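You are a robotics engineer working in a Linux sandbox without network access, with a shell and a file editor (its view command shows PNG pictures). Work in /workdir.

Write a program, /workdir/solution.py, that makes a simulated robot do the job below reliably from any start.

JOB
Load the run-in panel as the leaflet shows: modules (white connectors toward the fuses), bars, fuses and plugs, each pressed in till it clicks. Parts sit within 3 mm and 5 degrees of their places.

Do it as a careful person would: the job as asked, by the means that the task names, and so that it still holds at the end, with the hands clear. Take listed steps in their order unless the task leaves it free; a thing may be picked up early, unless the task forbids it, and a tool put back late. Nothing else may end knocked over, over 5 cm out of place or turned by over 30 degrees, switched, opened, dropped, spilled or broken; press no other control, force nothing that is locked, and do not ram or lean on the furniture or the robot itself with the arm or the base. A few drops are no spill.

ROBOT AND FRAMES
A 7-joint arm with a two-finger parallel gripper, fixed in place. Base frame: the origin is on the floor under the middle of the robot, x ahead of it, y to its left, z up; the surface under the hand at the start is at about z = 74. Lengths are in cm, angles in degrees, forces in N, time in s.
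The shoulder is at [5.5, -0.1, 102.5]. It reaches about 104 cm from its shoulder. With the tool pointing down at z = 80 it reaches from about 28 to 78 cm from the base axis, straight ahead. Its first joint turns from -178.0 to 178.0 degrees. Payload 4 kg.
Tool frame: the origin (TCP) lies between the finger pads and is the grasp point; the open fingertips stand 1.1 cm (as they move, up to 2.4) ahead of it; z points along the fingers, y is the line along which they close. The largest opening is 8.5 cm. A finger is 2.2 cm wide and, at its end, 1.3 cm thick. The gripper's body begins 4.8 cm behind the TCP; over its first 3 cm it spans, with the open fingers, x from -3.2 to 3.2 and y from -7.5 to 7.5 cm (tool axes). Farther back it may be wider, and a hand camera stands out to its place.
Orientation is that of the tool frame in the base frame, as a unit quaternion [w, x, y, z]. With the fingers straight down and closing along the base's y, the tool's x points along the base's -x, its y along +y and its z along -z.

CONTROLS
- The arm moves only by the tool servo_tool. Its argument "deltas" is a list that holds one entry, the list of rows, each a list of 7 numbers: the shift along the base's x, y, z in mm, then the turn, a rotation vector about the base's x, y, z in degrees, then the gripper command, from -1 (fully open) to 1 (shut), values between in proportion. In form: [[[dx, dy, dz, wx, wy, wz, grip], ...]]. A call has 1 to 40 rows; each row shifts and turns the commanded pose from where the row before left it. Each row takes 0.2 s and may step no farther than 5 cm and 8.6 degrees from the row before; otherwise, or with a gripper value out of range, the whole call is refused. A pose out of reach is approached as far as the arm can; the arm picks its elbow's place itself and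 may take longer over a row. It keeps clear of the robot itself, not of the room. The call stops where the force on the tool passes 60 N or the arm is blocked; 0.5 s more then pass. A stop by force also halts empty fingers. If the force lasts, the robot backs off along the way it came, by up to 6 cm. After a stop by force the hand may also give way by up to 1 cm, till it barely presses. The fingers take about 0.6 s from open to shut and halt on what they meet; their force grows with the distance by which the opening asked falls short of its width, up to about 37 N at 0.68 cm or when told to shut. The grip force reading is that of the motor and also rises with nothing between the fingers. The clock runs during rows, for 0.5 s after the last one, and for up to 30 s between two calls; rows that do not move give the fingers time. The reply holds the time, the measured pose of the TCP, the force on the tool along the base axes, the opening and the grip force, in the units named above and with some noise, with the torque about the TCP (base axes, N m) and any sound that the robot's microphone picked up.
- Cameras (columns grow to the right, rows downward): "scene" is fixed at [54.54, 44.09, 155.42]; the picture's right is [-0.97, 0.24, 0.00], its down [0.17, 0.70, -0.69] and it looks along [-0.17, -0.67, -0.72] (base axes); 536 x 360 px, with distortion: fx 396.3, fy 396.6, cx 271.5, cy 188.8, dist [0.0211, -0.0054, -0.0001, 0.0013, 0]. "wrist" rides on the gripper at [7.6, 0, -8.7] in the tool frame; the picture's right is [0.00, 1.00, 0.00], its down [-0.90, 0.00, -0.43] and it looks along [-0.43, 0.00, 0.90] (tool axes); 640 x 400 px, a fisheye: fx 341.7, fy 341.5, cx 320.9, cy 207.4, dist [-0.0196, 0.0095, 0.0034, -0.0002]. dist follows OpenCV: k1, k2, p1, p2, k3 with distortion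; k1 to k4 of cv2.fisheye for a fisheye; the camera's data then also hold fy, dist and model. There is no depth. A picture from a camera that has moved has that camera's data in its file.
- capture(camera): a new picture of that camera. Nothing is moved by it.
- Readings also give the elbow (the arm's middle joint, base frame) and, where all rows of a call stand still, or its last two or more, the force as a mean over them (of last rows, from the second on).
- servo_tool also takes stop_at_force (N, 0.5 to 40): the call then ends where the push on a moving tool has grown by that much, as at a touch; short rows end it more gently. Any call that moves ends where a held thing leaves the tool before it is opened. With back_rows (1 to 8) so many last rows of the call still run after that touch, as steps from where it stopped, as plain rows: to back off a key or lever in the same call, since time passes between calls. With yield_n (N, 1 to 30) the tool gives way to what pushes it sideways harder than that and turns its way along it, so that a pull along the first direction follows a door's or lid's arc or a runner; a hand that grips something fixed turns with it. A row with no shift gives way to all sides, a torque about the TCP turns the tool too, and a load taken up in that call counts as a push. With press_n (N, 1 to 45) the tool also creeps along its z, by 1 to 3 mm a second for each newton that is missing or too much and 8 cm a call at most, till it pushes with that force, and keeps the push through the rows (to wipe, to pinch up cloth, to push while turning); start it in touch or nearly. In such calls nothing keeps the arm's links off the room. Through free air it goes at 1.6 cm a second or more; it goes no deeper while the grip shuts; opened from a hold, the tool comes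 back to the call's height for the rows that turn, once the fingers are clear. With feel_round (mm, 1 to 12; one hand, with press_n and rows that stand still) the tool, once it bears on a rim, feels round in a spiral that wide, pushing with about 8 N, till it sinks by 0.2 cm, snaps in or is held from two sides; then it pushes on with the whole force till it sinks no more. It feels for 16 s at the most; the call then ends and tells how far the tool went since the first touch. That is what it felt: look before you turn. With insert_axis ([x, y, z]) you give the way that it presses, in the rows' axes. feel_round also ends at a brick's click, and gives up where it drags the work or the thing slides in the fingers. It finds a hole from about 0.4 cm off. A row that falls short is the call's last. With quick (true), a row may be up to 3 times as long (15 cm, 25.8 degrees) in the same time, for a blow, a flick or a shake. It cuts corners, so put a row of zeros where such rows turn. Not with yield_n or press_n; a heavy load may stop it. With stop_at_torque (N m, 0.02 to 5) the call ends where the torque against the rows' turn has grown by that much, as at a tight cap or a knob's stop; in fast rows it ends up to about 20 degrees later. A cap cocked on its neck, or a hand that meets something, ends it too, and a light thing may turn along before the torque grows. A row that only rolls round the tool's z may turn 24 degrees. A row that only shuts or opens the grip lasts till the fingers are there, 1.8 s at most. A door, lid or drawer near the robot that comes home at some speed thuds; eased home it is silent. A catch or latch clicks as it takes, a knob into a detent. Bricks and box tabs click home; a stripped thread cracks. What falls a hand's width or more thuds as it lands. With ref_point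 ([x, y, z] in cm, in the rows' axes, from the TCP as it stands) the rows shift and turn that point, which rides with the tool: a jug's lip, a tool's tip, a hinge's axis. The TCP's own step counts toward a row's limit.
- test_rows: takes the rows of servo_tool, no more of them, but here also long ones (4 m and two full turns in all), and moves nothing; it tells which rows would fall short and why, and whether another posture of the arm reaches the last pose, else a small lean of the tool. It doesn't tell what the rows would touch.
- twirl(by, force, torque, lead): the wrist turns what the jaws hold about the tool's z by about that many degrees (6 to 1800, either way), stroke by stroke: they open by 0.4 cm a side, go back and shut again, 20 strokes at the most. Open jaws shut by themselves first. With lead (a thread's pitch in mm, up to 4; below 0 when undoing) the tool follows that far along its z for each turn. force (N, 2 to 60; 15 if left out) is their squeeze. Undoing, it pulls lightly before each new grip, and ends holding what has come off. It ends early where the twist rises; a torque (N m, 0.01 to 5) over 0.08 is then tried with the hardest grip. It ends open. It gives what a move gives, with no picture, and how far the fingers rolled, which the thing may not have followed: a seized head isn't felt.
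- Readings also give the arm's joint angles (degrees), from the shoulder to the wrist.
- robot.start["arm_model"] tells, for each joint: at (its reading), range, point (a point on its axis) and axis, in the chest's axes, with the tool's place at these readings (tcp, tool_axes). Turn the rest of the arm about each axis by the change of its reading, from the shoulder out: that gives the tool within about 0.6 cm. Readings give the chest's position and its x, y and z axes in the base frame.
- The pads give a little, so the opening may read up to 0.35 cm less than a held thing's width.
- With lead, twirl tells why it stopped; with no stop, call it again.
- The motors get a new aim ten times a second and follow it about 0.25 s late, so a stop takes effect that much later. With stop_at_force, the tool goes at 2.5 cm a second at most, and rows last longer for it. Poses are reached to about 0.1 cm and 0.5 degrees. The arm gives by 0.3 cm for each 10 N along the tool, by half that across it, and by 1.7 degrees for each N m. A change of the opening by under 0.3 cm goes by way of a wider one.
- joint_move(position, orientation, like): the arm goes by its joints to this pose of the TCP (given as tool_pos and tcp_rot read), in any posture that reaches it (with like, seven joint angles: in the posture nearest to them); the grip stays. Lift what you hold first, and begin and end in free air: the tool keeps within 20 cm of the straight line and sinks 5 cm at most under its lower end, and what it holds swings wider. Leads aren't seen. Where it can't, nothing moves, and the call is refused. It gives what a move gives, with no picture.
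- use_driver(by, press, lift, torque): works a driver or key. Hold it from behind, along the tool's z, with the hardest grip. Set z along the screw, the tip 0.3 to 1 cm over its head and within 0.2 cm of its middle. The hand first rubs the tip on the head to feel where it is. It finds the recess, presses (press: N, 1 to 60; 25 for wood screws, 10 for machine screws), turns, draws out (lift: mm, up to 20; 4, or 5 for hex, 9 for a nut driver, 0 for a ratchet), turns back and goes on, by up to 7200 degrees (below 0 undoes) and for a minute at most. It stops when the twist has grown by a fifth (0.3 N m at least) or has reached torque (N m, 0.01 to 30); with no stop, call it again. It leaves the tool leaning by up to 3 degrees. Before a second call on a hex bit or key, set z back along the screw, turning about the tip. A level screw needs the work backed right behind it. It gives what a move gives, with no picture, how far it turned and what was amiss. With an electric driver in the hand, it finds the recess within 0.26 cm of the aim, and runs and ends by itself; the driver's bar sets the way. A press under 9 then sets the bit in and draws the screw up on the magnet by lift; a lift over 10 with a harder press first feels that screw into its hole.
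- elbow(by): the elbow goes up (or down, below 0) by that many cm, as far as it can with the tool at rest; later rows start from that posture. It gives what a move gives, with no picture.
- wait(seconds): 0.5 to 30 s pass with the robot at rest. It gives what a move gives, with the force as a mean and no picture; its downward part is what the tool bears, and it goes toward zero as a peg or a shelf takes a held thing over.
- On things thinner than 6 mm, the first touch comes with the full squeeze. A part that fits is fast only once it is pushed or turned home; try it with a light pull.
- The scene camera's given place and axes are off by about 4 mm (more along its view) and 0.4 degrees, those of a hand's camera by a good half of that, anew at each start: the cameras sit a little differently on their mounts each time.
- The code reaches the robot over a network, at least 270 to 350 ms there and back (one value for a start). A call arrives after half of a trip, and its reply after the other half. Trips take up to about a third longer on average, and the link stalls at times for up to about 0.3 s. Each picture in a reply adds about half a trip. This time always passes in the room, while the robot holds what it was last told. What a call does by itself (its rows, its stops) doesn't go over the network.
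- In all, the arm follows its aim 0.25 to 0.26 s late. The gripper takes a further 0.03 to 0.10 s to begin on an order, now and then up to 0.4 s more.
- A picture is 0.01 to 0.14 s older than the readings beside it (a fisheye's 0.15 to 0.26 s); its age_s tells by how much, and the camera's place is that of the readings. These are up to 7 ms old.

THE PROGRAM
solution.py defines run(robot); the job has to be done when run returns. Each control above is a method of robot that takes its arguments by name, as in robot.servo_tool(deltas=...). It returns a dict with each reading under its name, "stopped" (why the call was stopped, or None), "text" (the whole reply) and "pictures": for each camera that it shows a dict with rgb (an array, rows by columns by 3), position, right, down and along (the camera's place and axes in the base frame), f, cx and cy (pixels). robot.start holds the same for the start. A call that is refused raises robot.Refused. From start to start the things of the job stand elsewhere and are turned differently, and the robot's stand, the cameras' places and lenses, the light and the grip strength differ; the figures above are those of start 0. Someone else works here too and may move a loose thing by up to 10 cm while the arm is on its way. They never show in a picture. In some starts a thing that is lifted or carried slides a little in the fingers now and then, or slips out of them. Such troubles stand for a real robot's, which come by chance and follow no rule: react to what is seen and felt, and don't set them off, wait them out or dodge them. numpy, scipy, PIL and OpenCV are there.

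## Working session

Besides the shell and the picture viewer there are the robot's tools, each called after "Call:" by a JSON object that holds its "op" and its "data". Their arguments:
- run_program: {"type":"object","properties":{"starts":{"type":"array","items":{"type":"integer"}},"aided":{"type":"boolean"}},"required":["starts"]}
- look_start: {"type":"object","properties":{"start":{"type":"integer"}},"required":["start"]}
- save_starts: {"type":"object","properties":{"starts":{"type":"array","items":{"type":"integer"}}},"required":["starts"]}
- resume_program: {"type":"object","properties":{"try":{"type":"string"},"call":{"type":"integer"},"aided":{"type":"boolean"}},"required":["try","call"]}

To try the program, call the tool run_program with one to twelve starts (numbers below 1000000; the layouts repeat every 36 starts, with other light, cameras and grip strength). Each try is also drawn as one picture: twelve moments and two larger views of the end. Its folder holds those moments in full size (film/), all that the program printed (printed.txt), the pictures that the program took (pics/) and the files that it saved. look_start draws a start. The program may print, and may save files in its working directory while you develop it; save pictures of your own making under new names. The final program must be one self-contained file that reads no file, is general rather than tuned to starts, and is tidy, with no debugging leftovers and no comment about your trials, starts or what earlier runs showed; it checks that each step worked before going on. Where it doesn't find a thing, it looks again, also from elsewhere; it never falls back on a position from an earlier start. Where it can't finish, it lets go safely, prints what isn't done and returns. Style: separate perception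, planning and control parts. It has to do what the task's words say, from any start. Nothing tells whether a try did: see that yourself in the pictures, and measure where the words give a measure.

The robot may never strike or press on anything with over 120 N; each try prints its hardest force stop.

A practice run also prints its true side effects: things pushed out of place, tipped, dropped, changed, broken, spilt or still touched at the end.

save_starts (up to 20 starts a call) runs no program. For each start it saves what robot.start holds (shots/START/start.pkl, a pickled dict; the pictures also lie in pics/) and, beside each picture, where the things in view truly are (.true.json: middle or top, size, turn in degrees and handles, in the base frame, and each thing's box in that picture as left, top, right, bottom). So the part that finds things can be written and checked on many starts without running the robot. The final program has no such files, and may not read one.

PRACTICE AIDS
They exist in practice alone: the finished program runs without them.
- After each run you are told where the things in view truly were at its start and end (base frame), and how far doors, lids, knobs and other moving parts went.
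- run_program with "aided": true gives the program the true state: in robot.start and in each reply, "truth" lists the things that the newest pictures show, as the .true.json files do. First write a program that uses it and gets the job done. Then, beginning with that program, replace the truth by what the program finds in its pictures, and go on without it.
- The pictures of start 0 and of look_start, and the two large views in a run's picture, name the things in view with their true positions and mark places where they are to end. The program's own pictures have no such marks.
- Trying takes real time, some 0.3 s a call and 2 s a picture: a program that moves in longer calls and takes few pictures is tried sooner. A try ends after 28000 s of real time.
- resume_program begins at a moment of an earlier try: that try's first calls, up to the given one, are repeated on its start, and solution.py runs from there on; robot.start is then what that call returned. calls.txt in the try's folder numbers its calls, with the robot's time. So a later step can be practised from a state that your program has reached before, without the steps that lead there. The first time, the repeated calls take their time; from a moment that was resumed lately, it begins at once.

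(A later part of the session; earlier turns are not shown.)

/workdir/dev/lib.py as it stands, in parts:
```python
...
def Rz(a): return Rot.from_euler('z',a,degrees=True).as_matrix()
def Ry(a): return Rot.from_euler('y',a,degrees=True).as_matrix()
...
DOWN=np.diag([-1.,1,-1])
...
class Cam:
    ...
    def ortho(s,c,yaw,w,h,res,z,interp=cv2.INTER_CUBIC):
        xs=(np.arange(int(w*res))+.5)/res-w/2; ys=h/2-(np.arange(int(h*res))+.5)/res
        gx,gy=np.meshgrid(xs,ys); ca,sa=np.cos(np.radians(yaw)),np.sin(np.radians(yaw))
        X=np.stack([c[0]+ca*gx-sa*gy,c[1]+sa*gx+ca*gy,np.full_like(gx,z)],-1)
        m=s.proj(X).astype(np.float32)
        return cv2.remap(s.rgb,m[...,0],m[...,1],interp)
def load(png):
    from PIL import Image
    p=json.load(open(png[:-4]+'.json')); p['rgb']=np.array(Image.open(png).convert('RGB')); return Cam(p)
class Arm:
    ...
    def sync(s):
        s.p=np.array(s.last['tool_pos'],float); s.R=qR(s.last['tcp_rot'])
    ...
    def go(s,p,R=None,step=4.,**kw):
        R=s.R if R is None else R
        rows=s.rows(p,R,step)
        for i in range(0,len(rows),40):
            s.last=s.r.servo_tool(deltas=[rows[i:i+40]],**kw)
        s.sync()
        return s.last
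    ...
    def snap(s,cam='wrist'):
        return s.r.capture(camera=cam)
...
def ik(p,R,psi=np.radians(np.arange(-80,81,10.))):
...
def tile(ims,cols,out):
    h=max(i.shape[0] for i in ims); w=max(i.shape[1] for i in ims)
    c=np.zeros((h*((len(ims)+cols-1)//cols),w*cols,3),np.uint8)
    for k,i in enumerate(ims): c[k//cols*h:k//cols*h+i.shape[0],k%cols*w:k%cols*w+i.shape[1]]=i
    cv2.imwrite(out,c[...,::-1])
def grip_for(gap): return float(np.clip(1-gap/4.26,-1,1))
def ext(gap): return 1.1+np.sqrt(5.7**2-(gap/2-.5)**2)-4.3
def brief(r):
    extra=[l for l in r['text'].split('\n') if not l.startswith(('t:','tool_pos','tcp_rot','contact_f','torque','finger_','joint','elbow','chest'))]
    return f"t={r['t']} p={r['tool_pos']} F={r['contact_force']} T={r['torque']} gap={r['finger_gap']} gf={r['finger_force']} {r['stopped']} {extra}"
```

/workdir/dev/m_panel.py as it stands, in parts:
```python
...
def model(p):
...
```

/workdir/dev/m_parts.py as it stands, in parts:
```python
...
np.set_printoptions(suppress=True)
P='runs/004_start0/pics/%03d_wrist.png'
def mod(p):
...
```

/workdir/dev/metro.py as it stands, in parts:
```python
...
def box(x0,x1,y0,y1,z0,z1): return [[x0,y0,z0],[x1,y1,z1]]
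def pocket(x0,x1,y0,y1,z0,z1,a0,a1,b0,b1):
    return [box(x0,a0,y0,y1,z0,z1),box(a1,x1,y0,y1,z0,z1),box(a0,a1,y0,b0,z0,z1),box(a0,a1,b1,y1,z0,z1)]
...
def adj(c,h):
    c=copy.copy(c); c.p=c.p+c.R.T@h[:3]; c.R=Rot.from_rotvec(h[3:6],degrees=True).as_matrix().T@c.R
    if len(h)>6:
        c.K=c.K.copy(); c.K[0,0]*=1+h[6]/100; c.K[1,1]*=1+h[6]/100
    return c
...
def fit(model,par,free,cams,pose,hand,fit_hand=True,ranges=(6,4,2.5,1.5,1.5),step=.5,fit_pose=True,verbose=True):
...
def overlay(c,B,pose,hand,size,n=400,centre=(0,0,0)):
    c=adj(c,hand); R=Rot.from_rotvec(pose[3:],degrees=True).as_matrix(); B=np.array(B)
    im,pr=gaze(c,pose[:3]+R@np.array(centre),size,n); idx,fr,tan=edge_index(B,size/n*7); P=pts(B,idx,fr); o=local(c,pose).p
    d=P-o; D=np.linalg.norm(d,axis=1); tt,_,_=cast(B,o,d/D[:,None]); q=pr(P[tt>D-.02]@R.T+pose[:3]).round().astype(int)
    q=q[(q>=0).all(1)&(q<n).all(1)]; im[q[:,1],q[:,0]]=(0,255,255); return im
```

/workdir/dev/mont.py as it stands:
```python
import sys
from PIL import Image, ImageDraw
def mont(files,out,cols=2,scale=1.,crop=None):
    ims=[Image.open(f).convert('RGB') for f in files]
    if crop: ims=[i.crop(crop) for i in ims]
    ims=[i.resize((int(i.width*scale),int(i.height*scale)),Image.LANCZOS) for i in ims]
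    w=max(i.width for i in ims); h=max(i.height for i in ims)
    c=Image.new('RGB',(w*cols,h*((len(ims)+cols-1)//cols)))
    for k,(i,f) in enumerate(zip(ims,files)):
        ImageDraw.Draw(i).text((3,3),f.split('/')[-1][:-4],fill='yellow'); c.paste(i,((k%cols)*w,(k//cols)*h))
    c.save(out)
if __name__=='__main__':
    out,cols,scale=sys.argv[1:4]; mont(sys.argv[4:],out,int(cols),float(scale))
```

```bash
cd /workdir; head -1 runs/005_start0/log.txt; grep -v ^cal runs/005_start0/log.txt | cut -c1-220; grep -A2 'PID' /tmp/top.txt | grep -v PID | head -12;  ls runs/005_start0/pics/*.png | xargs -n1 basename | cut -c1-3| tr '\n' ' '; python3 - <<'EOF'
import sys,glob; sys.path.insert(0,'dev')
from mont import mont
f=sorted(glob.glob('runs/005_start0/pics/*wrist.png'))[-6:]
mont(f,'v/a.png',3,1.7,(160,140,480,400))
EOF
```

```text
cal [ 34.52 -36.24  89.5 ] [-0.001, 0.0, 1.0, 0.0] [-50.9, 29.6, 1.5, 96.7, -0.8, 53.8, -127.3] [ 26.94 -36.29  98.2 ] dict_keys(['stopped', 'text', 'taken', 'truth', 'pictures'])
at t=132.2 p=[47.67, -4.08, 76.98] F=[-0.4, -1.2, 0.1] T=[0.0, -0.02, 0.0] gap=4.66 gf=0.1 None []
grip t=134.5 p=[47.7, -4.05, 77.03] F=[0.0, 0.2, 0.6] T=[-0.01, -0.03, 0.02] gap=3.19 gf=37.2 None ['mean force: [0.21, -0.03, 0.13]']
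lift t=136.5 p=[47.76, -4.07, 85.06] F=[-1.0, 0.1, -0.2] T=[0.0, 0.01, 0.0] gap=3.19 gf=36.7 None []
above [ 29.85398846 -30.17320203  78.09285258] t=149.9 p=[29.8, -30.21, 79.24] F=[-0.3, 0.5, -0.5] T=[-0.01, -0.01, -0.02] gap=3.19 gf=37.3 None []
0 t=151.9 p=[29.81, -30.2, 79.13] F=[0.9, -0.4, 0.2] T=[0.01, 0.01, 0.05] gap=3.19 gf=36.5 None ['mean force: [0.02, -0.24, 0.04]']
1 t=153.3 p=[29.83, -30.17, 79.03] F=[0.1, 0.4, 0.8] T=[-0.01, -0.01, 0.0] gap=3.19 gf=37.3 None ['mean force: [-0.01, -0.07, -0.01]']
2 t=154.8 p=[29.83, -30.2, 78.94] F=[-0.6, 0.6, -0.5] T=[-0.03, 0.01, 0.02] gap=3.19 gf=37.2 None ['mean force: [-0.04, 0.08, -0.35]']
3 t=156.3 p=[29.82, -30.16, 78.8] F=[0.4, 0.6, -0.7] T=[0.01, 0.02, 0.0] gap=3.19 gf=36.4 None ['mean force: [0.13, 0.58, -0.25]']
4 t=157.7 p=[29.84, -30.17, 78.7] F=[-0.5, 0.1, 0.7] T=[0.05, -0.03, 0.02] gap=3.19 gf=36.6 None ['mean force: [0.02, 0.1, 0.21]']
5 t=159.2 p=[29.86, -30.13, 78.56] F=[2.5, 0.5, -0.4] T=[0.17, 0.27, 0.07] gap=3.19 gf=36.7 None ['mean force: [0.35, 0.19, 1.55]', 'heard: snap']
6 t=160.6 p=[29.85, -30.14, 78.56] F=[2.5, 1.9, 0.5] T=[0.14, 0.2, 0.07] gap=3.19 gf=36.8 None ['mean force: [1.13, 2.18, 3.11]']
7 t=162.1 p=[29.85, -30.13, 78.56] F=[0.3, 1.0, 4.7] T=[0.29, 0.29, -0.06] gap=3.19 gf=36.6 None ['mean force: [0.54, 1.24, 5.51]']
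8 t=163.5 p=[29.85, -30.13, 78.56] F=[-0.9, 3.1, 9.7] T=[0.15, 0.06, -0.02] gap=3.19 gf=37.4 None ['mean force: [0.24, 1.36, 8.26]']
9 t=164.9 p=[29.85, -30.13, 78.56] F=[-1.4, 3.3, 11.9] T=[0.22, 0.02, 0.04] gap=3.19 gf=36.9 None ['mean force: [-0.46, 1.92, 10.09]']
10 t=166.5 p=[29.85, -30.14, 78.56] F=[-0.3, 3.3, 13.4] T=[0.23, 0.09, -0.07] gap=3.19 gf=36.8 None ['mean force: [-0.04, 3.78, 12.5]']
11 t=168.0 p=[29.85, -30.14, 78.56] F=[-1.0, 3.7, 15.3] T=[0.24, 0.12, 0.04] gap=3.19 gf=36.8 None ['mean force: [-0.53, 4.42, 14.74]']
12 t=169.4 p=[29.85, -30.14, 78.56] F=[-1.1, 5.5, 17.5] T=[0.26, 0.17, -0.04] gap=3.19 gf=36.8 None ['mean force: [-1.15, 5.09, 17.37]']
13 t=170.9 p=[29.85, -30.14, 78.56] F=[-1.6, 4.5, 19.8] T=[0.26, 0.16, 0.02] gap=3.19 gf=37.6 None ['mean force: [-1.48, 4.89, 19.46]']
14 t=172.3 p=[29.85, -30.14, 78.56] F=[-1.2, 4.6, 21.5] T=[0.3, 0.15, -0.02] gap=3.19 gf=36.6 None ['mean force: [-1.8, 5.48, 21.78]']
15 t=173.8 p=[29.85, -30.14, 78.56] F=[-1.7, 5.4, 24.1] T=[0.32, 0.23, -0.05] gap=3.19 gf=36.7 None ['mean force: [-2.19, 5.88, 24.15]']
16 t=175.3 p=[29.84, -30.13, 78.56] F=[-3.8, 4.5, 26.4] T=[0.32, 0.29, -0.05] gap=3.19 gf=36.9 None ['mean force: [-2.89, 4.8, 26.19]']
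17 t=176.7 p=[29.84, -30.13, 78.55] F=[-4.6, 5.4, 29.7] T=[0.31, 0.05, -0.04] gap=3.19 gf=36.8 None ['mean force: [-3.32, 5.26, 28.07]']
18 t=178.2 p=[29.84, -30.13, 78.55] F=[-2.3, 7.0, 30.9] T=[0.25, 0.1, -0.01] gap=3.19 gf=36.6 None ['mean force: [-2.98, 7.31, 31.01]']
19 t=179.6 p=[29.84, -30.13, 78.55] F=[-3.6, 6.2, 33.2] T=[0.29, 0.2, -0.03] gap=3.19 gf=36.3 None ['mean force: [-3.89, 5.85, 33.17]']
20 t=181.1 p=[29.84, -30.13, 78.55] F=[-4.8, 6.6, 35.5] T=[0.26, 0.17, -0.02] gap=3.19 gf=36.8 None ['mean force: [-4.24, 6.42, 35.19]']
21 t=182.5 p=[29.84, -30.12, 78.55] F=[-4.6, 6.4, 36.9] T=[0.26, 0.12, 0.02] gap=3.19 gf=36.4 None ['mean force: [-3.21, 6.35, 37.22]']
t=184.7 p=[29.89, -30.15, 78.53] F=[-0.1, -0.8, -0.9] T=[-0.01, 0.01, 0.02] gap=4.19 gf=0.1 None ['mean force: [0.01, 0.08, 0.16]', 'heard: pop']
[{'name': 'plug-in module', 'centre': [63.5, 1.7, 74.8], 'size': [4.6, 3.2, 1.8], 'yaw': 66.0, 'tilt': 8, 'foot_top_z': [73.6, 76.1]}, {'name': 'plug-in module', 'centre': [53.4, 4.5, 74.8], 'size': [4.6, 3.2, 1.8], 'yaw
  439 root      20   0   42356  26024   5600 S   4.9   0.6   0:15.48 python3.13
    1 root      10 -10   66812  12520   9876 S   0.0   0.3   0:09.24 process_a+
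--
  439 root      20   0   42356  26024   5600 S   1.0   0.6   0:15.69 python3.13
  408 root      20   0       0      0      0 I   0.5   0.0   0:06.47 kdamond.0
--
 1512 agent     20   0  401696  87684  44952 S   5.1   2.1   0:01.03 python3.13
  439 root      20   0   42356  26024   5600 S   1.0   0.6   0:15.90 python3.13
--
  439 root      20   0   42356  26024   5600 S   1.0   0.6   0:16.10 python3.13
 1512 agent     20   0  402496  88512  44952 S   0.5   2.2   0:01.13 python3.13
--
000 000 002 005 008 010 013 015 018 021 024 026 029 032 035 037 040 042 045 047 050 053 060 062 064 070 096 100 
```

View /workdir/v/a.png

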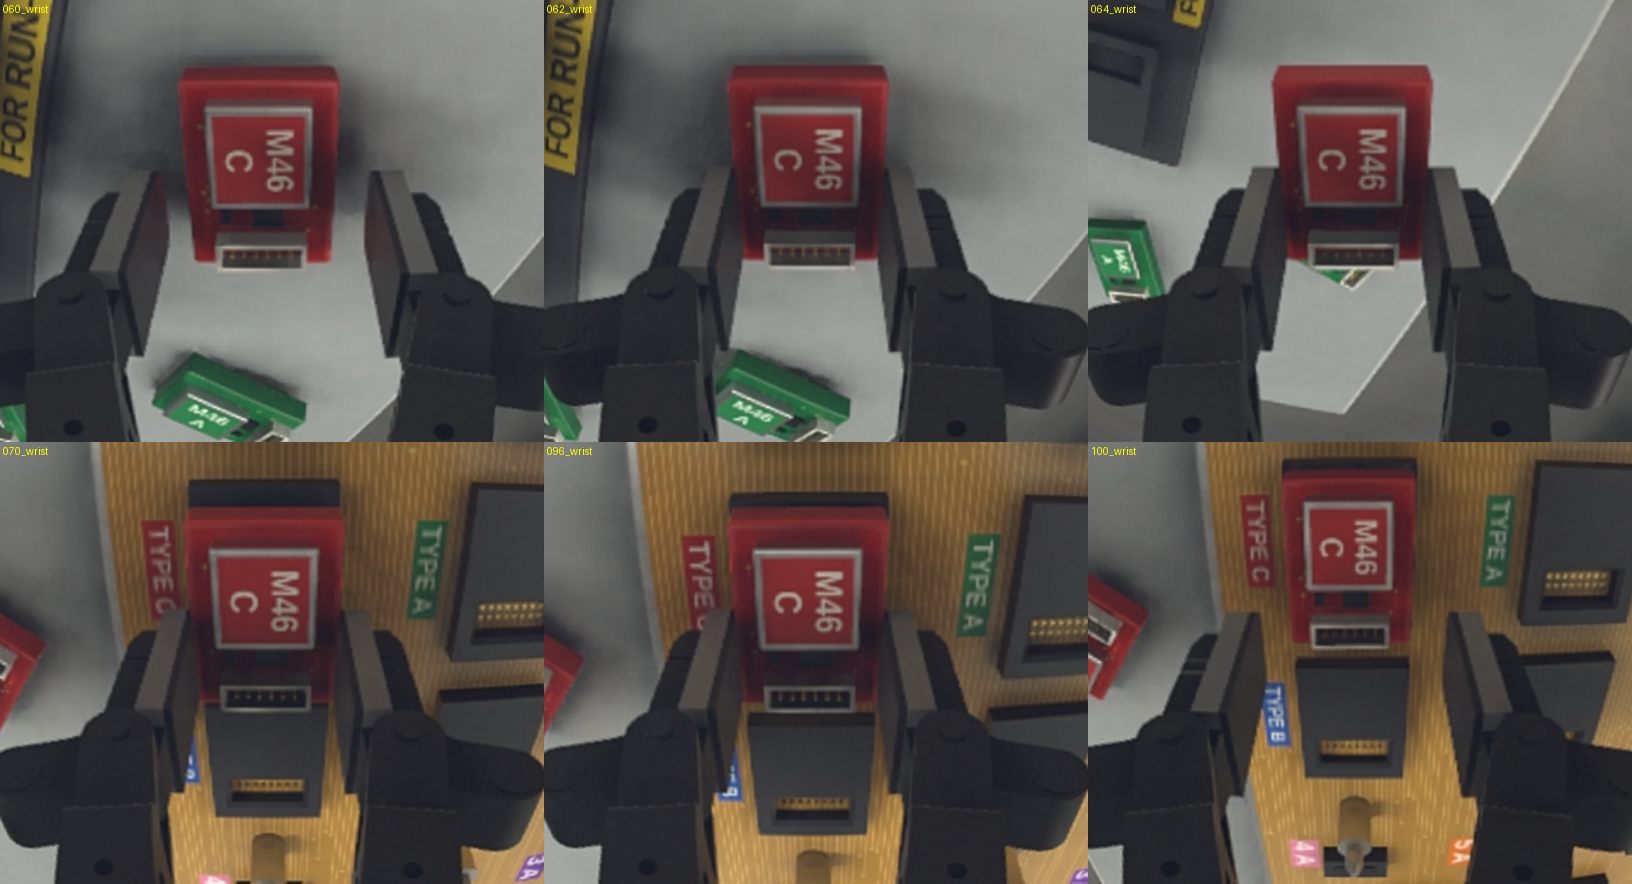

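```bash
cd /workdir; cat > dev/m_cal.py <<'EOF'
import sys,glob; sys.path.insert(0,'/workdir/dev')
from metro import *
import m_panel
np.set_printoptions(suppress=True)
par,pose,_=pickle.load(open('dev/panel.pkl','rb')); par['n0']=16.7; par['n1']=19.5
cams=[load(f) for f in sorted(glob.glob('runs/005_start0/pics/*wrist.png'))[1:21]]
pose=[35.228,-34.133,75.4,0,0,-135]
par,pose,hand=fit(m_panel.model,par,[],cams,pose,[.22,.05,0,0,-.1,0],ranges=(8,5,3),step=1.5)
par,pose,hand=fit(m_panel.model,par,list(par),cams,pose,np.r_[hand,0],ranges=(2,1.5),step=1.)
pickle.dump((par,pose,hand),open('dev/panel.pkl','wb'))
for c in cams:
    _,p,_=fit(m_panel.model,par,[],[c],pose,hand,False,ranges=(2,1.5),step=1.,verbose=False)
    print((p[:3]-pose[:3]).round(3),(Rot.from_rotvec(p[3:],degrees=True)*Rot.from_rotvec(pose[3:],degrees=True).inv()).as_rotvec(degrees=True).round(2))
EOF
time python3 dev/m_cal.py
```

```text
pose [  35.232  -34.135   75.431    0.138   -0.005 -135.116] hand [ 0.229  0.09  -0.08  -0.067 -0.136  0.115] bias 0.05
{}
[(525, 0.27), (518, 0.42), (501, 0.52), (507, 0.29), (470, 0.3), (448, 0.35), (454, 0.27), (419, 0.34), (529, 0.52), (536, 0.33), (525, 0.36), (497, 0.5), (521, 0.5), (537, 0.43), (398, 0.33), (418, 0.37), (517, 0.31), (532, 0.37), (446, 0.33), (421, 0.4)]
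pose [  35.224  -34.146   75.436    0.148   -0.032 -135.137] hand [ 0.23   0.083 -0.003 -0.047 -0.143  0.133  0.009] bias 0.065
{'px': 6.17, 'py': 6.57, 'sx': 2.385, 'sy': 1.695, 'sz': 0.541, 'a0': 0.655, 'a1': 1.751, 'b': 1.137, 'l0': -1.378, 'l1': 1.384, 'l2': -2.924, 'l3': -2.321, 'fx': 14.039, 'fa': 0.594, 'fb': 1.29, 'fz': 0.763, 'fc': 0.241, 'fd': 0.916, 'm0': 13.045, 'm1': 15.051, 'm2': -2.693, 'm3': -1.636, 'gx': 18.012, 'gy': 3.578, 'ga': 0.889, 'gb': 1.689, 'gz': 0.657, 'gc': 0.453, 'gd': 1.05, 'n0': 16.603, 'n1': 19.443, 'n2': -2.822, 'n3': -1.926, 't0': -4.993, 't1': 4.99, 't2': 8.938, 't3': 10.175, 'e0': -12.507, 'e1': 20.076, 'e2': -10.324, 'e3': 10.322}
[(655, 0.21), (656, 0.36), (622, 0.44), (633, 0.22), (606, 0.25), (572, 0.3), (556, 0.23), (531, 0.29), (669, 0.42), (677, 0.32), (654, 0.31), (609, 0.37), (653, 0.45), (641, 0.35), (524, 0.28), (528, 0.31), (638, 0.27), (663, 0.31), (570, 0.28), (541, 0.33)]
[-0.005 -0.007  0.014] [ 0.03 -0.09 -0.  ]
[0.001 0.004 0.018] [0.08 0.07 0.04]
[-0.031  0.008 -0.01 ] [-0.04 -0.05  0.02]
[ 0.008  0.001 -0.002] [-0.   -0.    0.01]
[ 0.003 -0.014 -0.01 ] [ 0.05  0.02 -0.04]
[-0.004 -0.01   0.013] [-0.02  0.12  0.01]
[-0.003  0.005  0.003] [0.05 0.   0.01]
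[-0.016 -0.011  0.027] [ 0.07 -0.05 -0.02]
[ 0.022  0.033 -0.013] [-0.05  0.08  0.03]
[ 0.004  0.01  -0.018] [-0.04  0.06  0.  ]
[-0.023  0.004  0.028] [0.03 0.05 0.02]
[-0.025  0.004 -0.021] [-0.04  0.03  0.01]
[ 0.012 -0.026  0.005] [-0.13  0.02  0.  ]
[-0.009  0.011 -0.024] [-0.07 -0.02  0.01]
[0.003 0.015 0.009] [-0.08  0.07 -0.01]
[0.008 0.006 0.002] [-0.09  0.12  0.06]
[ 0.015  0.007 -0.018] [ 0.04  0.04 -0.04]
[-0.022  0.004  0.012] [ 0.1 -0.   0. ]
[ 0.016  0.004 -0.004] [-0.18 -0.01  0.01]
[-0.008 -0.02   0.01 ] [0.03 0.02 0.02]
real	1m15.514s
user	1m8.210s
sys	0m0.843s
```

```bash
cd /workdir; sed -n 48,58p runs/005_start0/calls.txt
cat > solution.py <<'EOF'
import sys,os; sys.path.insert(0,'/workdir/dev')
from lib import *
import time
def run(robot):
    a=Arm(robot); a.grip=1.; log=open('log.txt','w')
    def L(*x): print(*x,file=log,flush=True)
    RP=Rz(-135.1); p0=np.array([29.85,-30.14,79.4]); R=RP@DOWN
    def mv(d,**kw):
        a.last=robot.servo_tool(deltas=[[[*map(float,d),0,0,0,a.grip]]],**kw); a.sync(); return a.last
    a.go(p0,R)
    L('in',brief(mv([0,0,-15],stop_at_force=5)))
    L('still',brief(a.hand(1,3)))
    for i in range(12):
        r=mv([0,0,1.5]); L('up',brief(r))
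        if a.p[2]>79.2: break
    for off in ([0,.1],[0,.2],[.1,0],[.2,0],[0,.3]):
        a.go([a.p[0],a.p[1],79.6]); a.go(p0+RP@[*off,0],R); a.go(p0+RP@[*off,0],R)
        L('off',off,brief(mv([0,0,-13],stop_at_force=12)))
        L('still',brief(a.hand(1,3)))
        L('out',brief(mv([0,0,20])))
    a.go(p0,R); a.go(p0,R); a.snap()
    L('in',brief(mv([0,0,-15],stop_at_force=5)))
    L('open',brief(a.hand(grip_for(4.2))))
    a.go(a.p+[0,0,2]); L('shut',brief(a.hand(1)))
    L('press',brief(mv([0,0,-20],stop_at_force=15)))
    L('up',brief(mv([0,0,20])))
EOF
```

```text
48 134.9 s capture
49 136.5 s servo_tool
50 136.9 s capture
51 147.6 s joint_move
52 148.9 s servo_tool
53 149.9 s servo_tool
54 150.3 s capture
55 151.9 s servo_tool
56 153.3 s servo_tool
57 154.8 s servo_tool
58 156.3 s servo_tool
```

Call:
{"op": "resume_program", "data": {"try": "runs/005_start0", "call": 53, "aided": true}}

```text
start 0: the program ran to its end; ended at 204 s after 46 calls; force stops 0; side effects: none; picture: runs/006_start0/film.png
truly, at the start (base frame, cm): plug-in module middle [63.5, 1.7, 74.8], turned 66.0 degrees; plug-in module middle [53.4, 4.5, 74.8], turned 122.0 degrees; plug-in module middle [61.7, -39.7, 74.8], turned -64.0 degrees; plug-in module middle [68.7, -3.4, 74.8], turned -151.0 degrees; plug-in module middle [33.6, -14.1, 74.8], turned 80.0 degrees; plug-in module middle [49.5, -24.6, 74.8], turned -17.0 degrees; plug-in module middle [47.5, -4.7, 74.8], turned 65.0 degrees; plug-in module middle [21.5, -25.6, 74.8], turned 9.0 degrees; plug-in module middle [73.4, -25.2, 74.8], turned -37.0 degrees; hold-down bar middle [11.6, -54.2, 76.2], turned -137.0 degrees; hold-down bar middle [-2.5, -49.0, 75.0], turned 62.0 degrees; hold-down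 bar middle [21.3, -77.3, 75.0], turned -136.0 degrees; fuse middle [35.2, -55.0, 74.3], turned -14.0 degrees; fuse middle [41.0, -59.3, 74.3], turned 115.0 degrees; fuse middle [2.5, -54.1, 74.3], turned -84.0 degrees; supply link middle [23.0, -68.9, 75.5], turned -178.0 degrees
truly, at the end (base frame, cm): plug-in module middle [63.5, 1.7, 74.8], turned 66.0 degrees; plug-in module middle [53.4, 4.5, 74.8], turned 122.0 degrees; plug-in module middle [61.7, -39.7, 74.8], turned -64.0 degrees; plug-in module middle [68.7, -3.4, 74.8], turned -151.0 degrees; plug-in module middle [33.6, -14.1, 74.8], turned 80.0 degrees; plug-in module middle [49.5, -24.6, 74.8], turned -17.0 degrees; plug-in module middle [30.5, -29.4, 76.5], turned -135.0 degrees; plug-in module middle [21.5, -25.6, 74.8], turned 9.0 degrees; plug-in module middle [73.4, -25.2, 74.8], turned -37.0 degrees; hold-down bar middle [11.6, -54.2, 76.2], turned -137.0 degrees; hold-down bar middle [-2.5, -49.0, 75.0], turned 62.0 degrees; hold-down bar middle [21.3, -77.3, 75.0], turned -136.0 degrees; fuse middle [35.2, -55.0, 74.3], turned -14.0 degrees; fuse middle [41.0, -59.3, 74.3], turned 115.0 degrees; fuse middle [2.5, -54.1, 74.3], turned -84.0 degrees; supply link middle [23.0, -68.9, 75.5], turned -178.0 degrees
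```

```bash
cd /workdir; cat $(ls -d runs/* | tail -1)/log.txt | cut -c1-250
```

```text
in t=149.2 p=[29.84, -30.15, 78.6] F=[-0.5, 0.7, 2.2] T=[0.1, 0.04, -0.01] gap=3.23 gf=37.2 stopped in row 1: the force on the tool changed by as much as was asked; the commanded pose now lies on the row's line, as far along as the tool got ['heard: 
still t=151.4 p=[29.83, -30.15, 78.6] F=[0.2, -0.2, -1.3] T=[0.11, 0.08, 0.0] gap=3.23 gf=36.7 None ['mean force: [0.57, -0.85, -2.15]']
up t=152.7 p=[29.83, -30.12, 78.91] F=[0.5, -0.4, 0.3] T=[-0.03, 0.0, 0.01] gap=3.23 gf=36.1 None ['heard: pop']
up t=154.5 p=[29.85, -30.12, 78.89] F=[0.6, 0.4, -0.2] T=[0.0, 0.03, 0.01] gap=3.23 gf=36.4 None []
up t=155.6 p=[29.82, -30.13, 79.0] F=[0.2, 0.1, -0.3] T=[-0.01, 0.0, -0.01] gap=3.23 gf=36.6 None []
up t=156.6 p=[29.83, -30.13, 79.23] F=[-0.4, -0.1, -1.0] T=[0.0, 0.01, -0.02] gap=3.23 gf=37.0 None []
off [0, 0.1] t=161.4 p=[29.83, -30.14, 78.59] F=[-0.6, -1.1, -0.4] T=[0.48, 0.36, 0.03] gap=3.23 gf=37.1 stopped in row 1: the force on the tool changed by as much as was asked; the commanded pose now lies on the row's line, as far along as the tool 
still t=162.9 p=[29.83, -30.14, 78.59] F=[-2.8, 1.1, 1.1] T=[0.35, 0.22, -0.02] gap=3.23 gf=36.8 None ['mean force: [-2.14, 1.78, 1.24]']
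out t=163.9 p=[29.97, -30.31, 80.6] F=[0.8, 0.0, 0.2] T=[-0.02, 0.02, 0.02] gap=3.23 gf=36.6 None ['heard: pop']
off [0, 0.2] t=168.9 p=[29.84, -30.16, 78.57] F=[-2.0, 1.5, 1.0] T=[-0.02, 0.02, 0.01] gap=3.23 gf=36.6 stopped in row 1: the force on the tool changed by as much as was asked; the commanded pose now lies on the row's line, as far along as the tool g
still t=170.3 p=[29.84, -30.16, 78.57] F=[-1.2, 2.1, 1.1] T=[0.02, 0.05, -0.01] gap=3.23 gf=36.6 None ['mean force: [-2.25, 1.76, 1.14]']
out t=171.4 p=[29.95, -30.26, 80.66] F=[0.1, 0.3, 0.4] T=[-0.04, 0.03, -0.03] gap=3.23 gf=36.4 None ['heard: pop']
off [0.1, 0] t=176.3 p=[29.81, -30.17, 78.58] F=[1.5, 0.3, -0.2] T=[0.03, 0.23, 0.01] gap=3.23 gf=36.8 stopped in row 1: the force on the tool changed by as much as was asked; the commanded pose now lies on the row's line, as far along as the tool go
still t=177.7 p=[29.81, -30.17, 78.58] F=[2.7, 1.8, -0.4] T=[0.03, 0.19, 0.08] gap=3.23 gf=37.4 None ['mean force: [1.37, 1.41, 0.37]']
out t=178.7 p=[29.8, -30.18, 80.65] F=[1.2, 0.5, -0.9] T=[-0.02, 0.03, 0.0] gap=3.23 gf=36.5 None ['heard: pop']
off [0.2, 0] t=183.7 p=[29.82, -30.14, 78.59] F=[0.0, 2.7, 1.3] T=[0.0, -0.02, -0.02] gap=3.23 gf=36.7 stopped in row 1: the force on the tool changed by as much as was asked; the commanded pose now lies on the row's line, as far along as the tool go
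still t=185.1 p=[29.82, -30.14, 78.59] F=[0.3, 3.9, 1.8] T=[-0.01, -0.02, -0.02] gap=3.23 gf=36.6 None ['mean force: [1.28, 3.66, 0.85]']
out t=186.2 p=[29.72, -30.34, 80.63] F=[-0.4, 0.3, -0.8] T=[0.0, -0.03, -0.05] gap=3.23 gf=37.0 None ['heard: pop']
off [0, 0.3] t=190.7 p=[30.06, -30.39, 79.01] F=[-0.4, 0.0, -0.4] T=[0.01, 0.0, 0.0] gap=3.23 gf=36.8 stopped in row 1: the force on the tool changed by as much as was asked; the commanded pose now lies on the row's line, as far along as the tool got
still t=192.2 p=[30.06, -30.4, 79.01] F=[0.4, -0.4, 1.0] T=[-0.03, 0.0, 0.01] gap=3.23 gf=36.7 None ['mean force: [-0.23, 0.01, 0.35]']
out t=193.2 p=[29.98, -30.43, 80.96] F=[0.5, 0.2, -0.8] T=[-0.01, -0.02, 0.02] gap=3.23 gf=36.7 None []
in t=197.5 p=[29.81, -30.13, 78.58] F=[-1.0, 0.3, -1.3] T=[0.01, -0.01, 0.03] gap=3.23 gf=36.4 stopped in row 1: the force on the tool changed by as much as was asked; the commanded pose now lies on the row's line, as far along as the tool got ['hear
open t=198.7 p=[29.93, -30.19, 78.69] F=[0.6, -0.3, 0.6] T=[0.0, -0.01, 0.02] gap=4.19 gf=0.0 None ['mean force: [-0.38, -0.05, -0.48]']
shut t=201.2 p=[29.88, -30.11, 80.64] F=[-0.2, 0.2, 0.9] T=[-0.03, 0.03, 0.01] gap=0.01 gf=27.9 None ['mean force: [-0.14, 0.12, 0.0]']
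press t=203.0 p=[29.94, -30.14, 79.83] F=[0.1, 0.3, 1.4] T=[0.03, 0.0, -0.01] gap=0.01 gf=27.6 stopped in row 1: the force on the tool changed by as much as was asked; the commanded pose now lies on the row's line, as far along as the tool got ["stop
up t=204.0 p=[29.87, -30.09, 81.7] F=[0.3, 0.6, 0.0] T=[0.02, -0.01, 0.02] gap=0.01 gf=27.0 None []
```

```bash
cd /workdir
grep -m1 '^in' runs/006_start0/log.txt | cut -c100-; grep -m1 '^press' runs/006_start0/log.txt | cut -c100-
cat > dev/m_more.py <<'EOF'
import sys,glob; sys.path.insert(0,'/workdir/dev')
from metro import *
import m_panel
np.set_printoptions(suppress=True)
par,pose,_=pickle.load(open('dev/panel.pkl','rb')); 
for k in par: par[k]*=6.2/6.17
cams=[load(f) for f in sorted(glob.glob('runs/005_start0/pics/*wrist.png'))[1:21]]
par,pose,hand=fit(m_panel.model,par,[],cams,pose,[.23,.09,-.08,0,-.1,0],ranges=(2,1.5),step=1.5)
pickle.dump((par,pose,hand),open('dev/panel2.pkl','wb')); print({k:round(float(v),2) for k,v in par.items()})
P='runs/004_start0/pics/%03d_wrist.png'
def grid(im,cx,cy,w,h,res):
    for x in range(int(cx-w/2)+1,int(cx+w/2)+1):
        if x%2==0:
            u=int((x-cx+w/2)*res); im[::4,u%im.shape[1]]=(255,255,0); cv2.putText(im,str(x),(u+2,10),0,.35,(255,0,0),1)
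    for y in range(int(cy-h/2)+1,int(cy+h/2)+1):
        if y%2==0:
            v=int((cy-y+h/2)*res); im[v%im.shape[0],::4]=(255,255,0); cv2.putText(im,str(y),(2,v-2),0,.35,(255,0,0),1)
    return im
ims=[]
for i,(cx,cy),z in ((150,(-27,0),74.4),(155,(-27,0),74.4),(164,(35,3),74.4),(173,(35,3),74.4)):
    c=adj(load(P%i),hand); w=pose[:3]+Rz(-135.12)@[cx,cy,0]
    im=c.ortho(w,-135.12,30,28,27,z); im=(255*(im/255.)**.7).astype(np.uint8)
    ims.append(grid(im,cx,cy,30,28,27))
tile(ims,2,'v/a.png')
EOF
python3 dev/m_more.py
```

```text
 in row 1: the force on the tool changed by as much as was asked; the commanded pose now lies on the row's line, as far along as the tool got ['heard: snap', "stopped in row 1: the force on the tool changed by as much as was asked; the commanded pose now lies on the row's line, as far along as the tool got"]
ped in row 1: the force on the tool changed by as much as was asked; the commanded pose now lies on the row's line, as far along as the tool got ["stopped in row 1: the force on the tool changed by as much as was asked; the commanded pose now lies on the row's line, as far along as the tool got"]
pose [  35.236  -34.136   75.438    0.15    -0.028 -135.145] hand [ 0.232  0.099 -0.108 -0.057 -0.146  0.137] bias 0.051
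{}
[(513, 0.21), (500, 0.36), (486, 0.44), (496, 0.23), (458, 0.26), (430, 0.3), (439, 0.25), (406, 0.28), (514, 0.43), (524, 0.32), (508, 0.28), (490, 0.42), (504, 0.44), (503, 0.37), (392, 0.31), (406, 0.33), (495, 0.27), (512, 0.32), (431, 0.27), (407, 0.34)]
{'px': 6.2, 'py': 6.6, 'sx': 2.4, 'sy': 1.7, 'sz': 0.54, 'a0': 0.66, 'a1': 1.76, 'b': 1.14, 'l0': -1.38, 'l1': 1.39, 'l2': -2.94, 'l3': -2.33, 'fx': 14.11, 'fa': 0.6, 'fb': 1.3, 'fz': 0.77, 'fc': 0.24, 'fd': 0.92, 'm0': 13.11, 'm1': 15.12, 'm2': -2.71, 'm3': -1.64, 'gx': 18.1, 'gy': 3.59, 'ga': 0.89, 'gb': 1.7, 'gz': 0.66, 'gc': 0.45, 'gd': 1.06, 'n0': 16.68, 'n1': 19.54, 'n2': -2.84, 'n3': -1.94, 't0': -5.02, 't1': 5.01, 't2': 8.98, 't3': 10.22, 'e0': -12.57, 'e1': 20.17, 'e2': -10.37, 'e3': 10.37}
```

View /workdir/v/a.png

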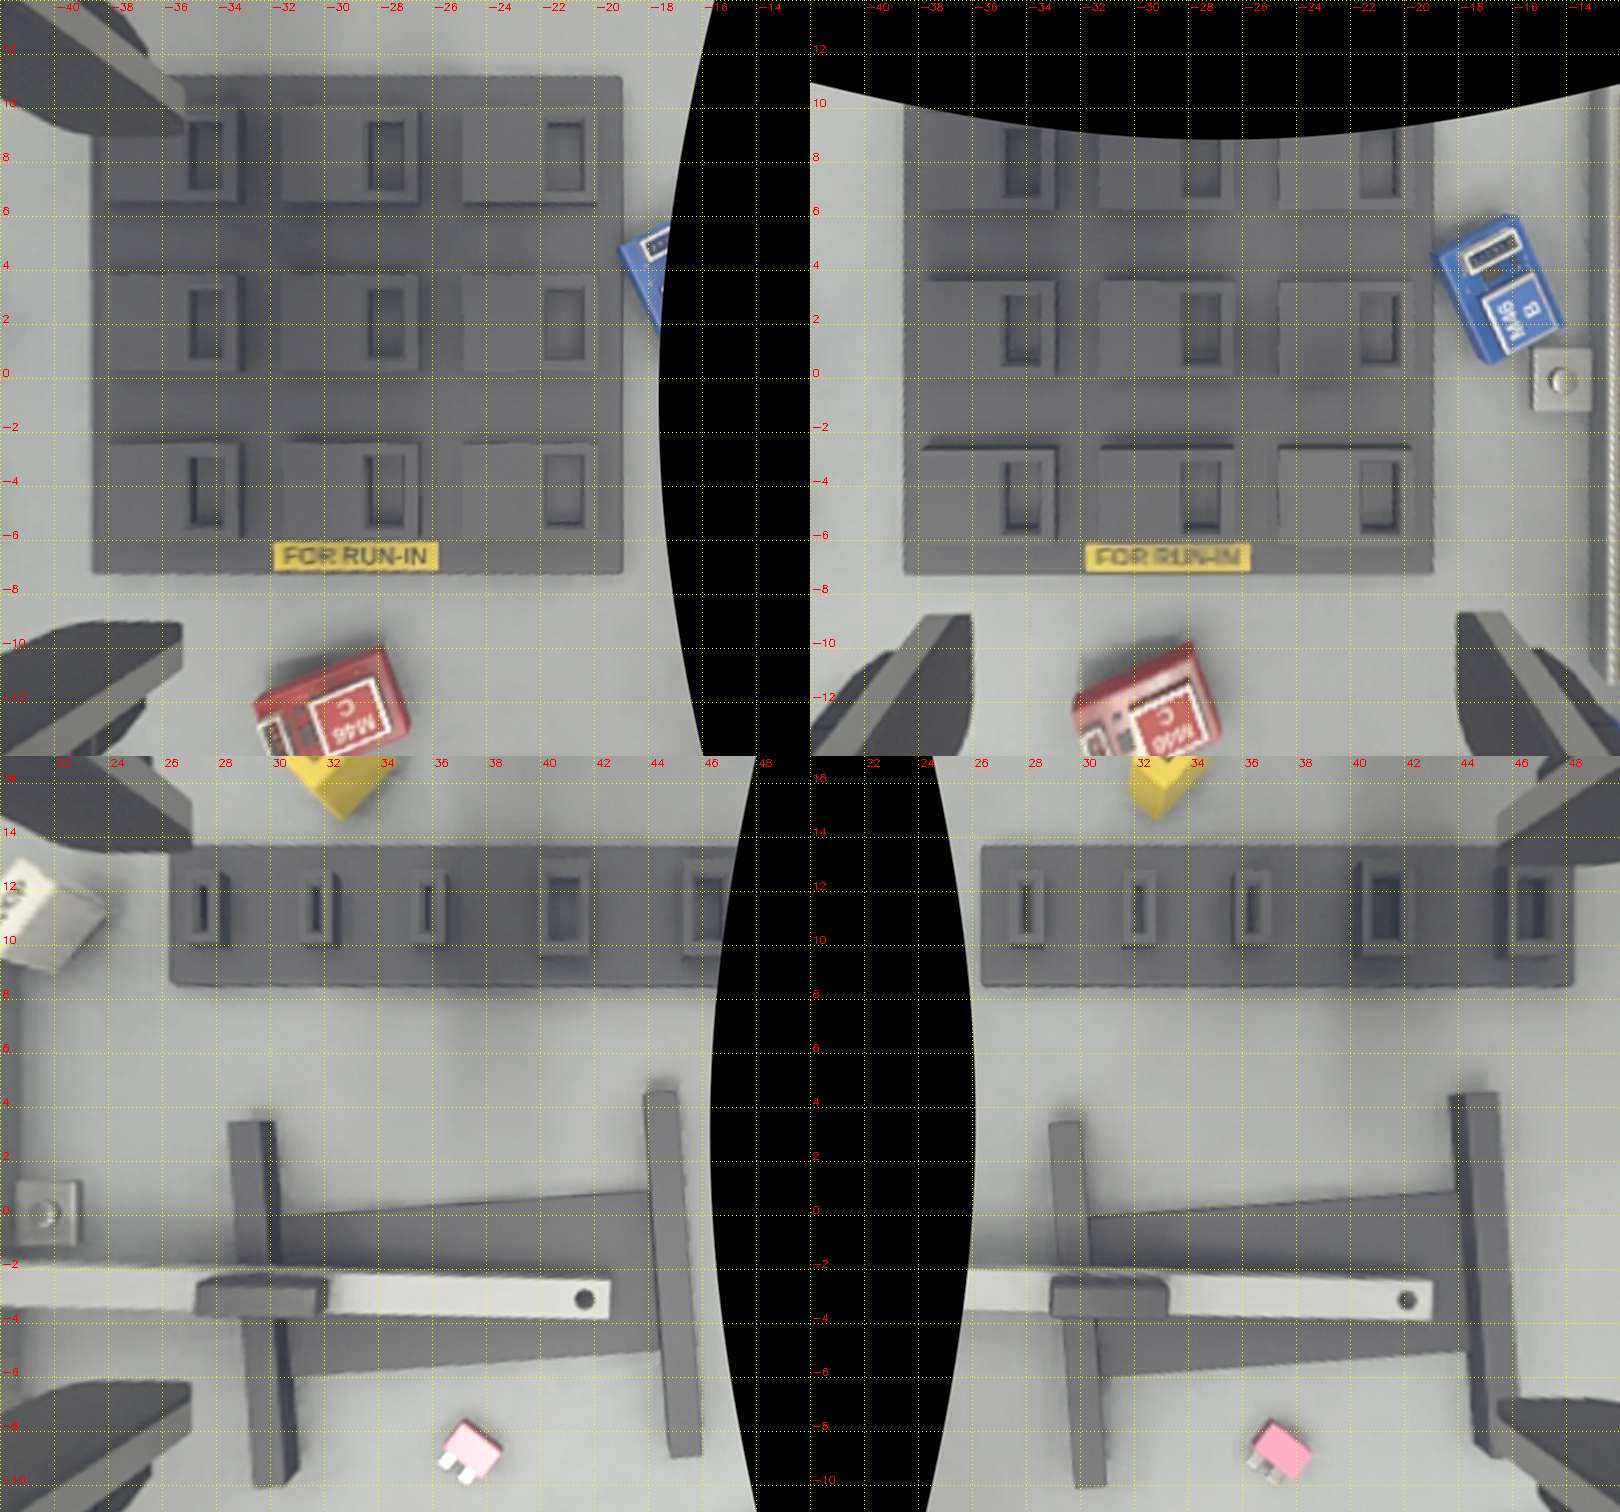

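```bash
cd /workdir; cat > dev/m_more.py <<'EOF'
import sys,glob; sys.path.insert(0,'/workdir/dev')
from metro import *
np.set_printoptions(suppress=True)
_,pp,hand=pickle.load(open('dev/panel2.pkl','rb'))
P='runs/004_start0/pics/%03d_wrist.png'; rv=lambda R:Rot.from_matrix(R).as_rotvec(degrees=True)
def at(x,y,yaw=0): 
    w=pp[:3]+Rz(-135.12)@[x,y,0]; return [w[0],w[1],74,0,0,-135.12+yaw]
ims=[]
def go(name,model,par,views,pose,size,fixed=(),step=.5,show=(0,),ce=(0,0,.5)):
    print('==',name); cams=[load(P%i) if isinstance(i,int) else load(i) for i in views]
    par,pose,_=fit(model,par,[],cams,pose,hand,False,ranges=(8,5),step=step,verbose=False)
    par,pose,_=fit(model,par,[k for k in par if k not in fixed],cams,pose,hand,False,ranges=(5,3,2,1.5),step=step)
    print(Rot.from_rotvec(pose[3:],degrees=True).as_euler('ZYX',degrees=True).round(2))
    for k in show: ims.append(overlay(cams[k],model(par),pose,hand,size,440,ce))
def tray(p):
    g=type('g',(),p); B=[box(-g.x,g.x,-g.y,g.y,0,g.h)]
    for i in (-1,0,1):
        for j in (-1,0,1): B.append(box(i*g.px-g.a,i*g.px+g.a,j*g.py-g.b,j*g.py+g.b,g.h,g.z))
    return B
go('tray',tray,dict(x=9.8,y=9.2,h=.4,px=6.5,py=6.1,a=2.4,b=1.75,z=1.),(150,155,159,47,52,62),at(-28.8,2),22,step=.8,show=(4,))
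def holder(p):
    g=type('g',(),p); B=[box(-g.x,g.x,-g.y,g.y,0,g.h)]
    for x in (g.f0,g.f1,g.f2): B.append(box(x-g.a,x+g.a,-g.b,g.b,g.h,g.z))
    for x in (g.p0,g.p1): B.append(box(x-g.c,x+g.c,-g.d,g.d,g.h,g.z2))
    return B
go('holder',holder,dict(x=11,y=2.6,h=.4,f0=-9.3,f1=-5.3,f2=-1.3,a=.6,b=1.35,z=1.1,p0=3.7,p1=9,c=.9,d=1.7,z2=1.1),(106,111,116,122,164,168,173),at(37.3,11.05),18,show=(1,))
def rack(p):
    g=type('g',(),p)
    return [box(-g.x,g.x,-g.y,g.y,0,g.h),box(g.x,g.x2,-g.y2,g.y2,0,g.z),box(-g.x2,-g.x,-g.y2,g.y2,0,g.z)]
go('rack',rack,dict(x=7,y=3,h=.4,x2=8,y2=6.6,z=1.4),(164,168,173,127,141,146,92,97,101),at(37.2,-2.6,4),20,show=(1,))
def bar(p):
    g=type('g',(),p)
    return [box(-g.x,g.x,-g.y,g.y,0,g.h),box(-g.a,g.a,-g.b,g.b,g.h,g.z)]
go('bar',bar,dict(x=11.7,y=.7,h=.6,a=2.1,b=.6,z=2.),(127,132,137,141,146),[-2.5,-49,74,0,0,62],10,show=(2,4))
def plug(p):
    g=type('g',(),p)
    return [box(-g.x,g.x,-g.y,g.y,0,g.h)]
go('plug',plug,dict(x=.8,y=1.6,h=2.4),(111,116,122,164,168,173),[23,-68.9,74.6,0,0,-178],6,step=.25,show=(2,),ce=(0,0,1))
def fuse(p):
    g=type('g',(),p)
    return [box(-g.x,g.x,-g.y,g.y,0,g.h),box(-g.t,g.t,g.a,g.b,-g.l,0),box(-g.t,g.t,-g.b,-g.a,-g.l,0)]
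R=Rz(-84)@Ry(90)
go('fuse',fuse,dict(x=.26,y=.95,h=1.25,t=.05,a=.22,b=.72,l=.62),(77,82,87,92,97,101),[2.45,-53.8,74.27,*rv(R)],3,step=.15,show=(3,))
def mod(p):
    g=type('g',(),p)
    return [box(-g.x,g.x,-g.y,g.y,0,g.h),box(g.c0,g.c1,-g.cy,g.cy,g.h,g.cz),box(g.c0+g.r,g.c1-g.r,-g.cy+g.r2,g.cy-g.r2,g.cz,g.cz+.003)]+pocket(g.w0,g.w1,-g.wy,g.wy,g.h,g.wz,g.w0+g.t,g.w1-g.t,-g.wy+g.t,g.wy-g.t)+[box(g.k0,g.k1,g.k2,g.k3,g.h,g.h+.08)]
go('mod',mod,dict(x=2.3,y=1.6,h=.85,c0=-1.95,c1=.3,cy=1.03,cz=1.25,r=.12,r2=.12,w0=1.35,w1=2.1,wy=1.01,wz=1.33,t=.1,k0=.6,k1=1.13,k2=-.2,k3=.5),(37,42,47,52,57,62,67,72),[47.5,-4.7,74.33,*rv(Rz(64.5)@Ry(-8.2))],6,step=.25,show=(5,))
tile(ims,4,'v/a.png')
EOF
python3 dev/m_more.py | grep -v '^\[('
```

```text
== tray
pose [  56.928  -15.261   73.881    0.22    -0.188 -135.108] hand [ 0.231  0.099 -0.108 -0.058 -0.146  0.137] bias 0.209
{'x': 9.649, 'y': 9.061, 'h': 0.841, 'px': 6.39, 'py': 5.998, 'a': 2.399, 'b': 1.708, 'z': 1.378}
[-135.11    0.1     0.2 ]
== holder
pose [  16.618  -68.268   74.203    0.074   -0.443 -135.13 ] hand [ 0.231  0.098 -0.109 -0.057 -0.146  0.137] bias -0.122
{'x': 10.993, 'y': 2.6, 'h': 0.313, 'f0': -9.18, 'f1': -5.157, 'f2': -1.16, 'a': 0.586, 'b': 1.289, 'z': 1.199, 'p0': 3.65, 'p1': 8.842, 'c': 0.891, 'd': 1.686, 'z2': 1.173}
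[-135.13   -0.08    0.34]
== rack
pose [   6.923  -58.721   74.116    0.053    0.047 -130.95 ] hand [ 0.233  0.099 -0.108 -0.057 -0.145  0.136] bias 0.27
{'x': 6.924, 'y': 2.989, 'h': 0.238, 'x2': 8.095, 'y2': 6.575, 'z': 1.02}
[-130.95    0.05   -0.02]
== bar
pose [ -2.475 -49.044  73.994   0.041   0.042  62.282] hand [ 0.232  0.098 -0.109 -0.057 -0.146  0.137] bias -0.248
{'x': 11.709, 'y': 0.674, 'h': 0.79, 'a': 1.986, 'b': 0.584, 'z': 1.94}
[62.28  0.01  0.05]
== plug
pose [  22.984  -69.003   74.712    1.439   -0.051 -177.79 ] hand [ 0.232  0.099 -0.108 -0.057 -0.146  0.137] bias -0.202
{'x': 0.75, 'y': 1.54, 'h': 2.24}
[-177.8     0.93    0.05]
== fuse
pose [  2.443 -53.83   74.282  64.103  72.471 -65.182] hand [ 0.232  0.099 -0.108 -0.057 -0.146  0.137] bias 0.076
{'x': 0.225, 'y': 0.925, 'h': 1.2, 't': 0.038, 'a': 0.241, 'b': 0.696, 'l': 0.634}
[-156.93   89.3   -73.27]
== mod
pose [47.476 -4.709 74.431  4.758 -7.712 64.26 ] hand [ 0.232  0.1   -0.108 -0.058 -0.146  0.137] bias -0.514
{'x': 2.295, 'y': 1.585, 'h': 0.844, 'c0': -1.902, 'c1': 0.314, 'cy': 1.0, 'cz': 1.316, 'r': 0.089, 'r2': 0.069, 'w0': 1.364, 'w1': 2.069, 'wy': 0.987, 'wz': 1.336, 't': 0.066, 'k0': 0.59, 'k1': 1.139, 'k2': -0.233, 'k3': 0.505}
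[64.39 -8.59 -0.08]
```

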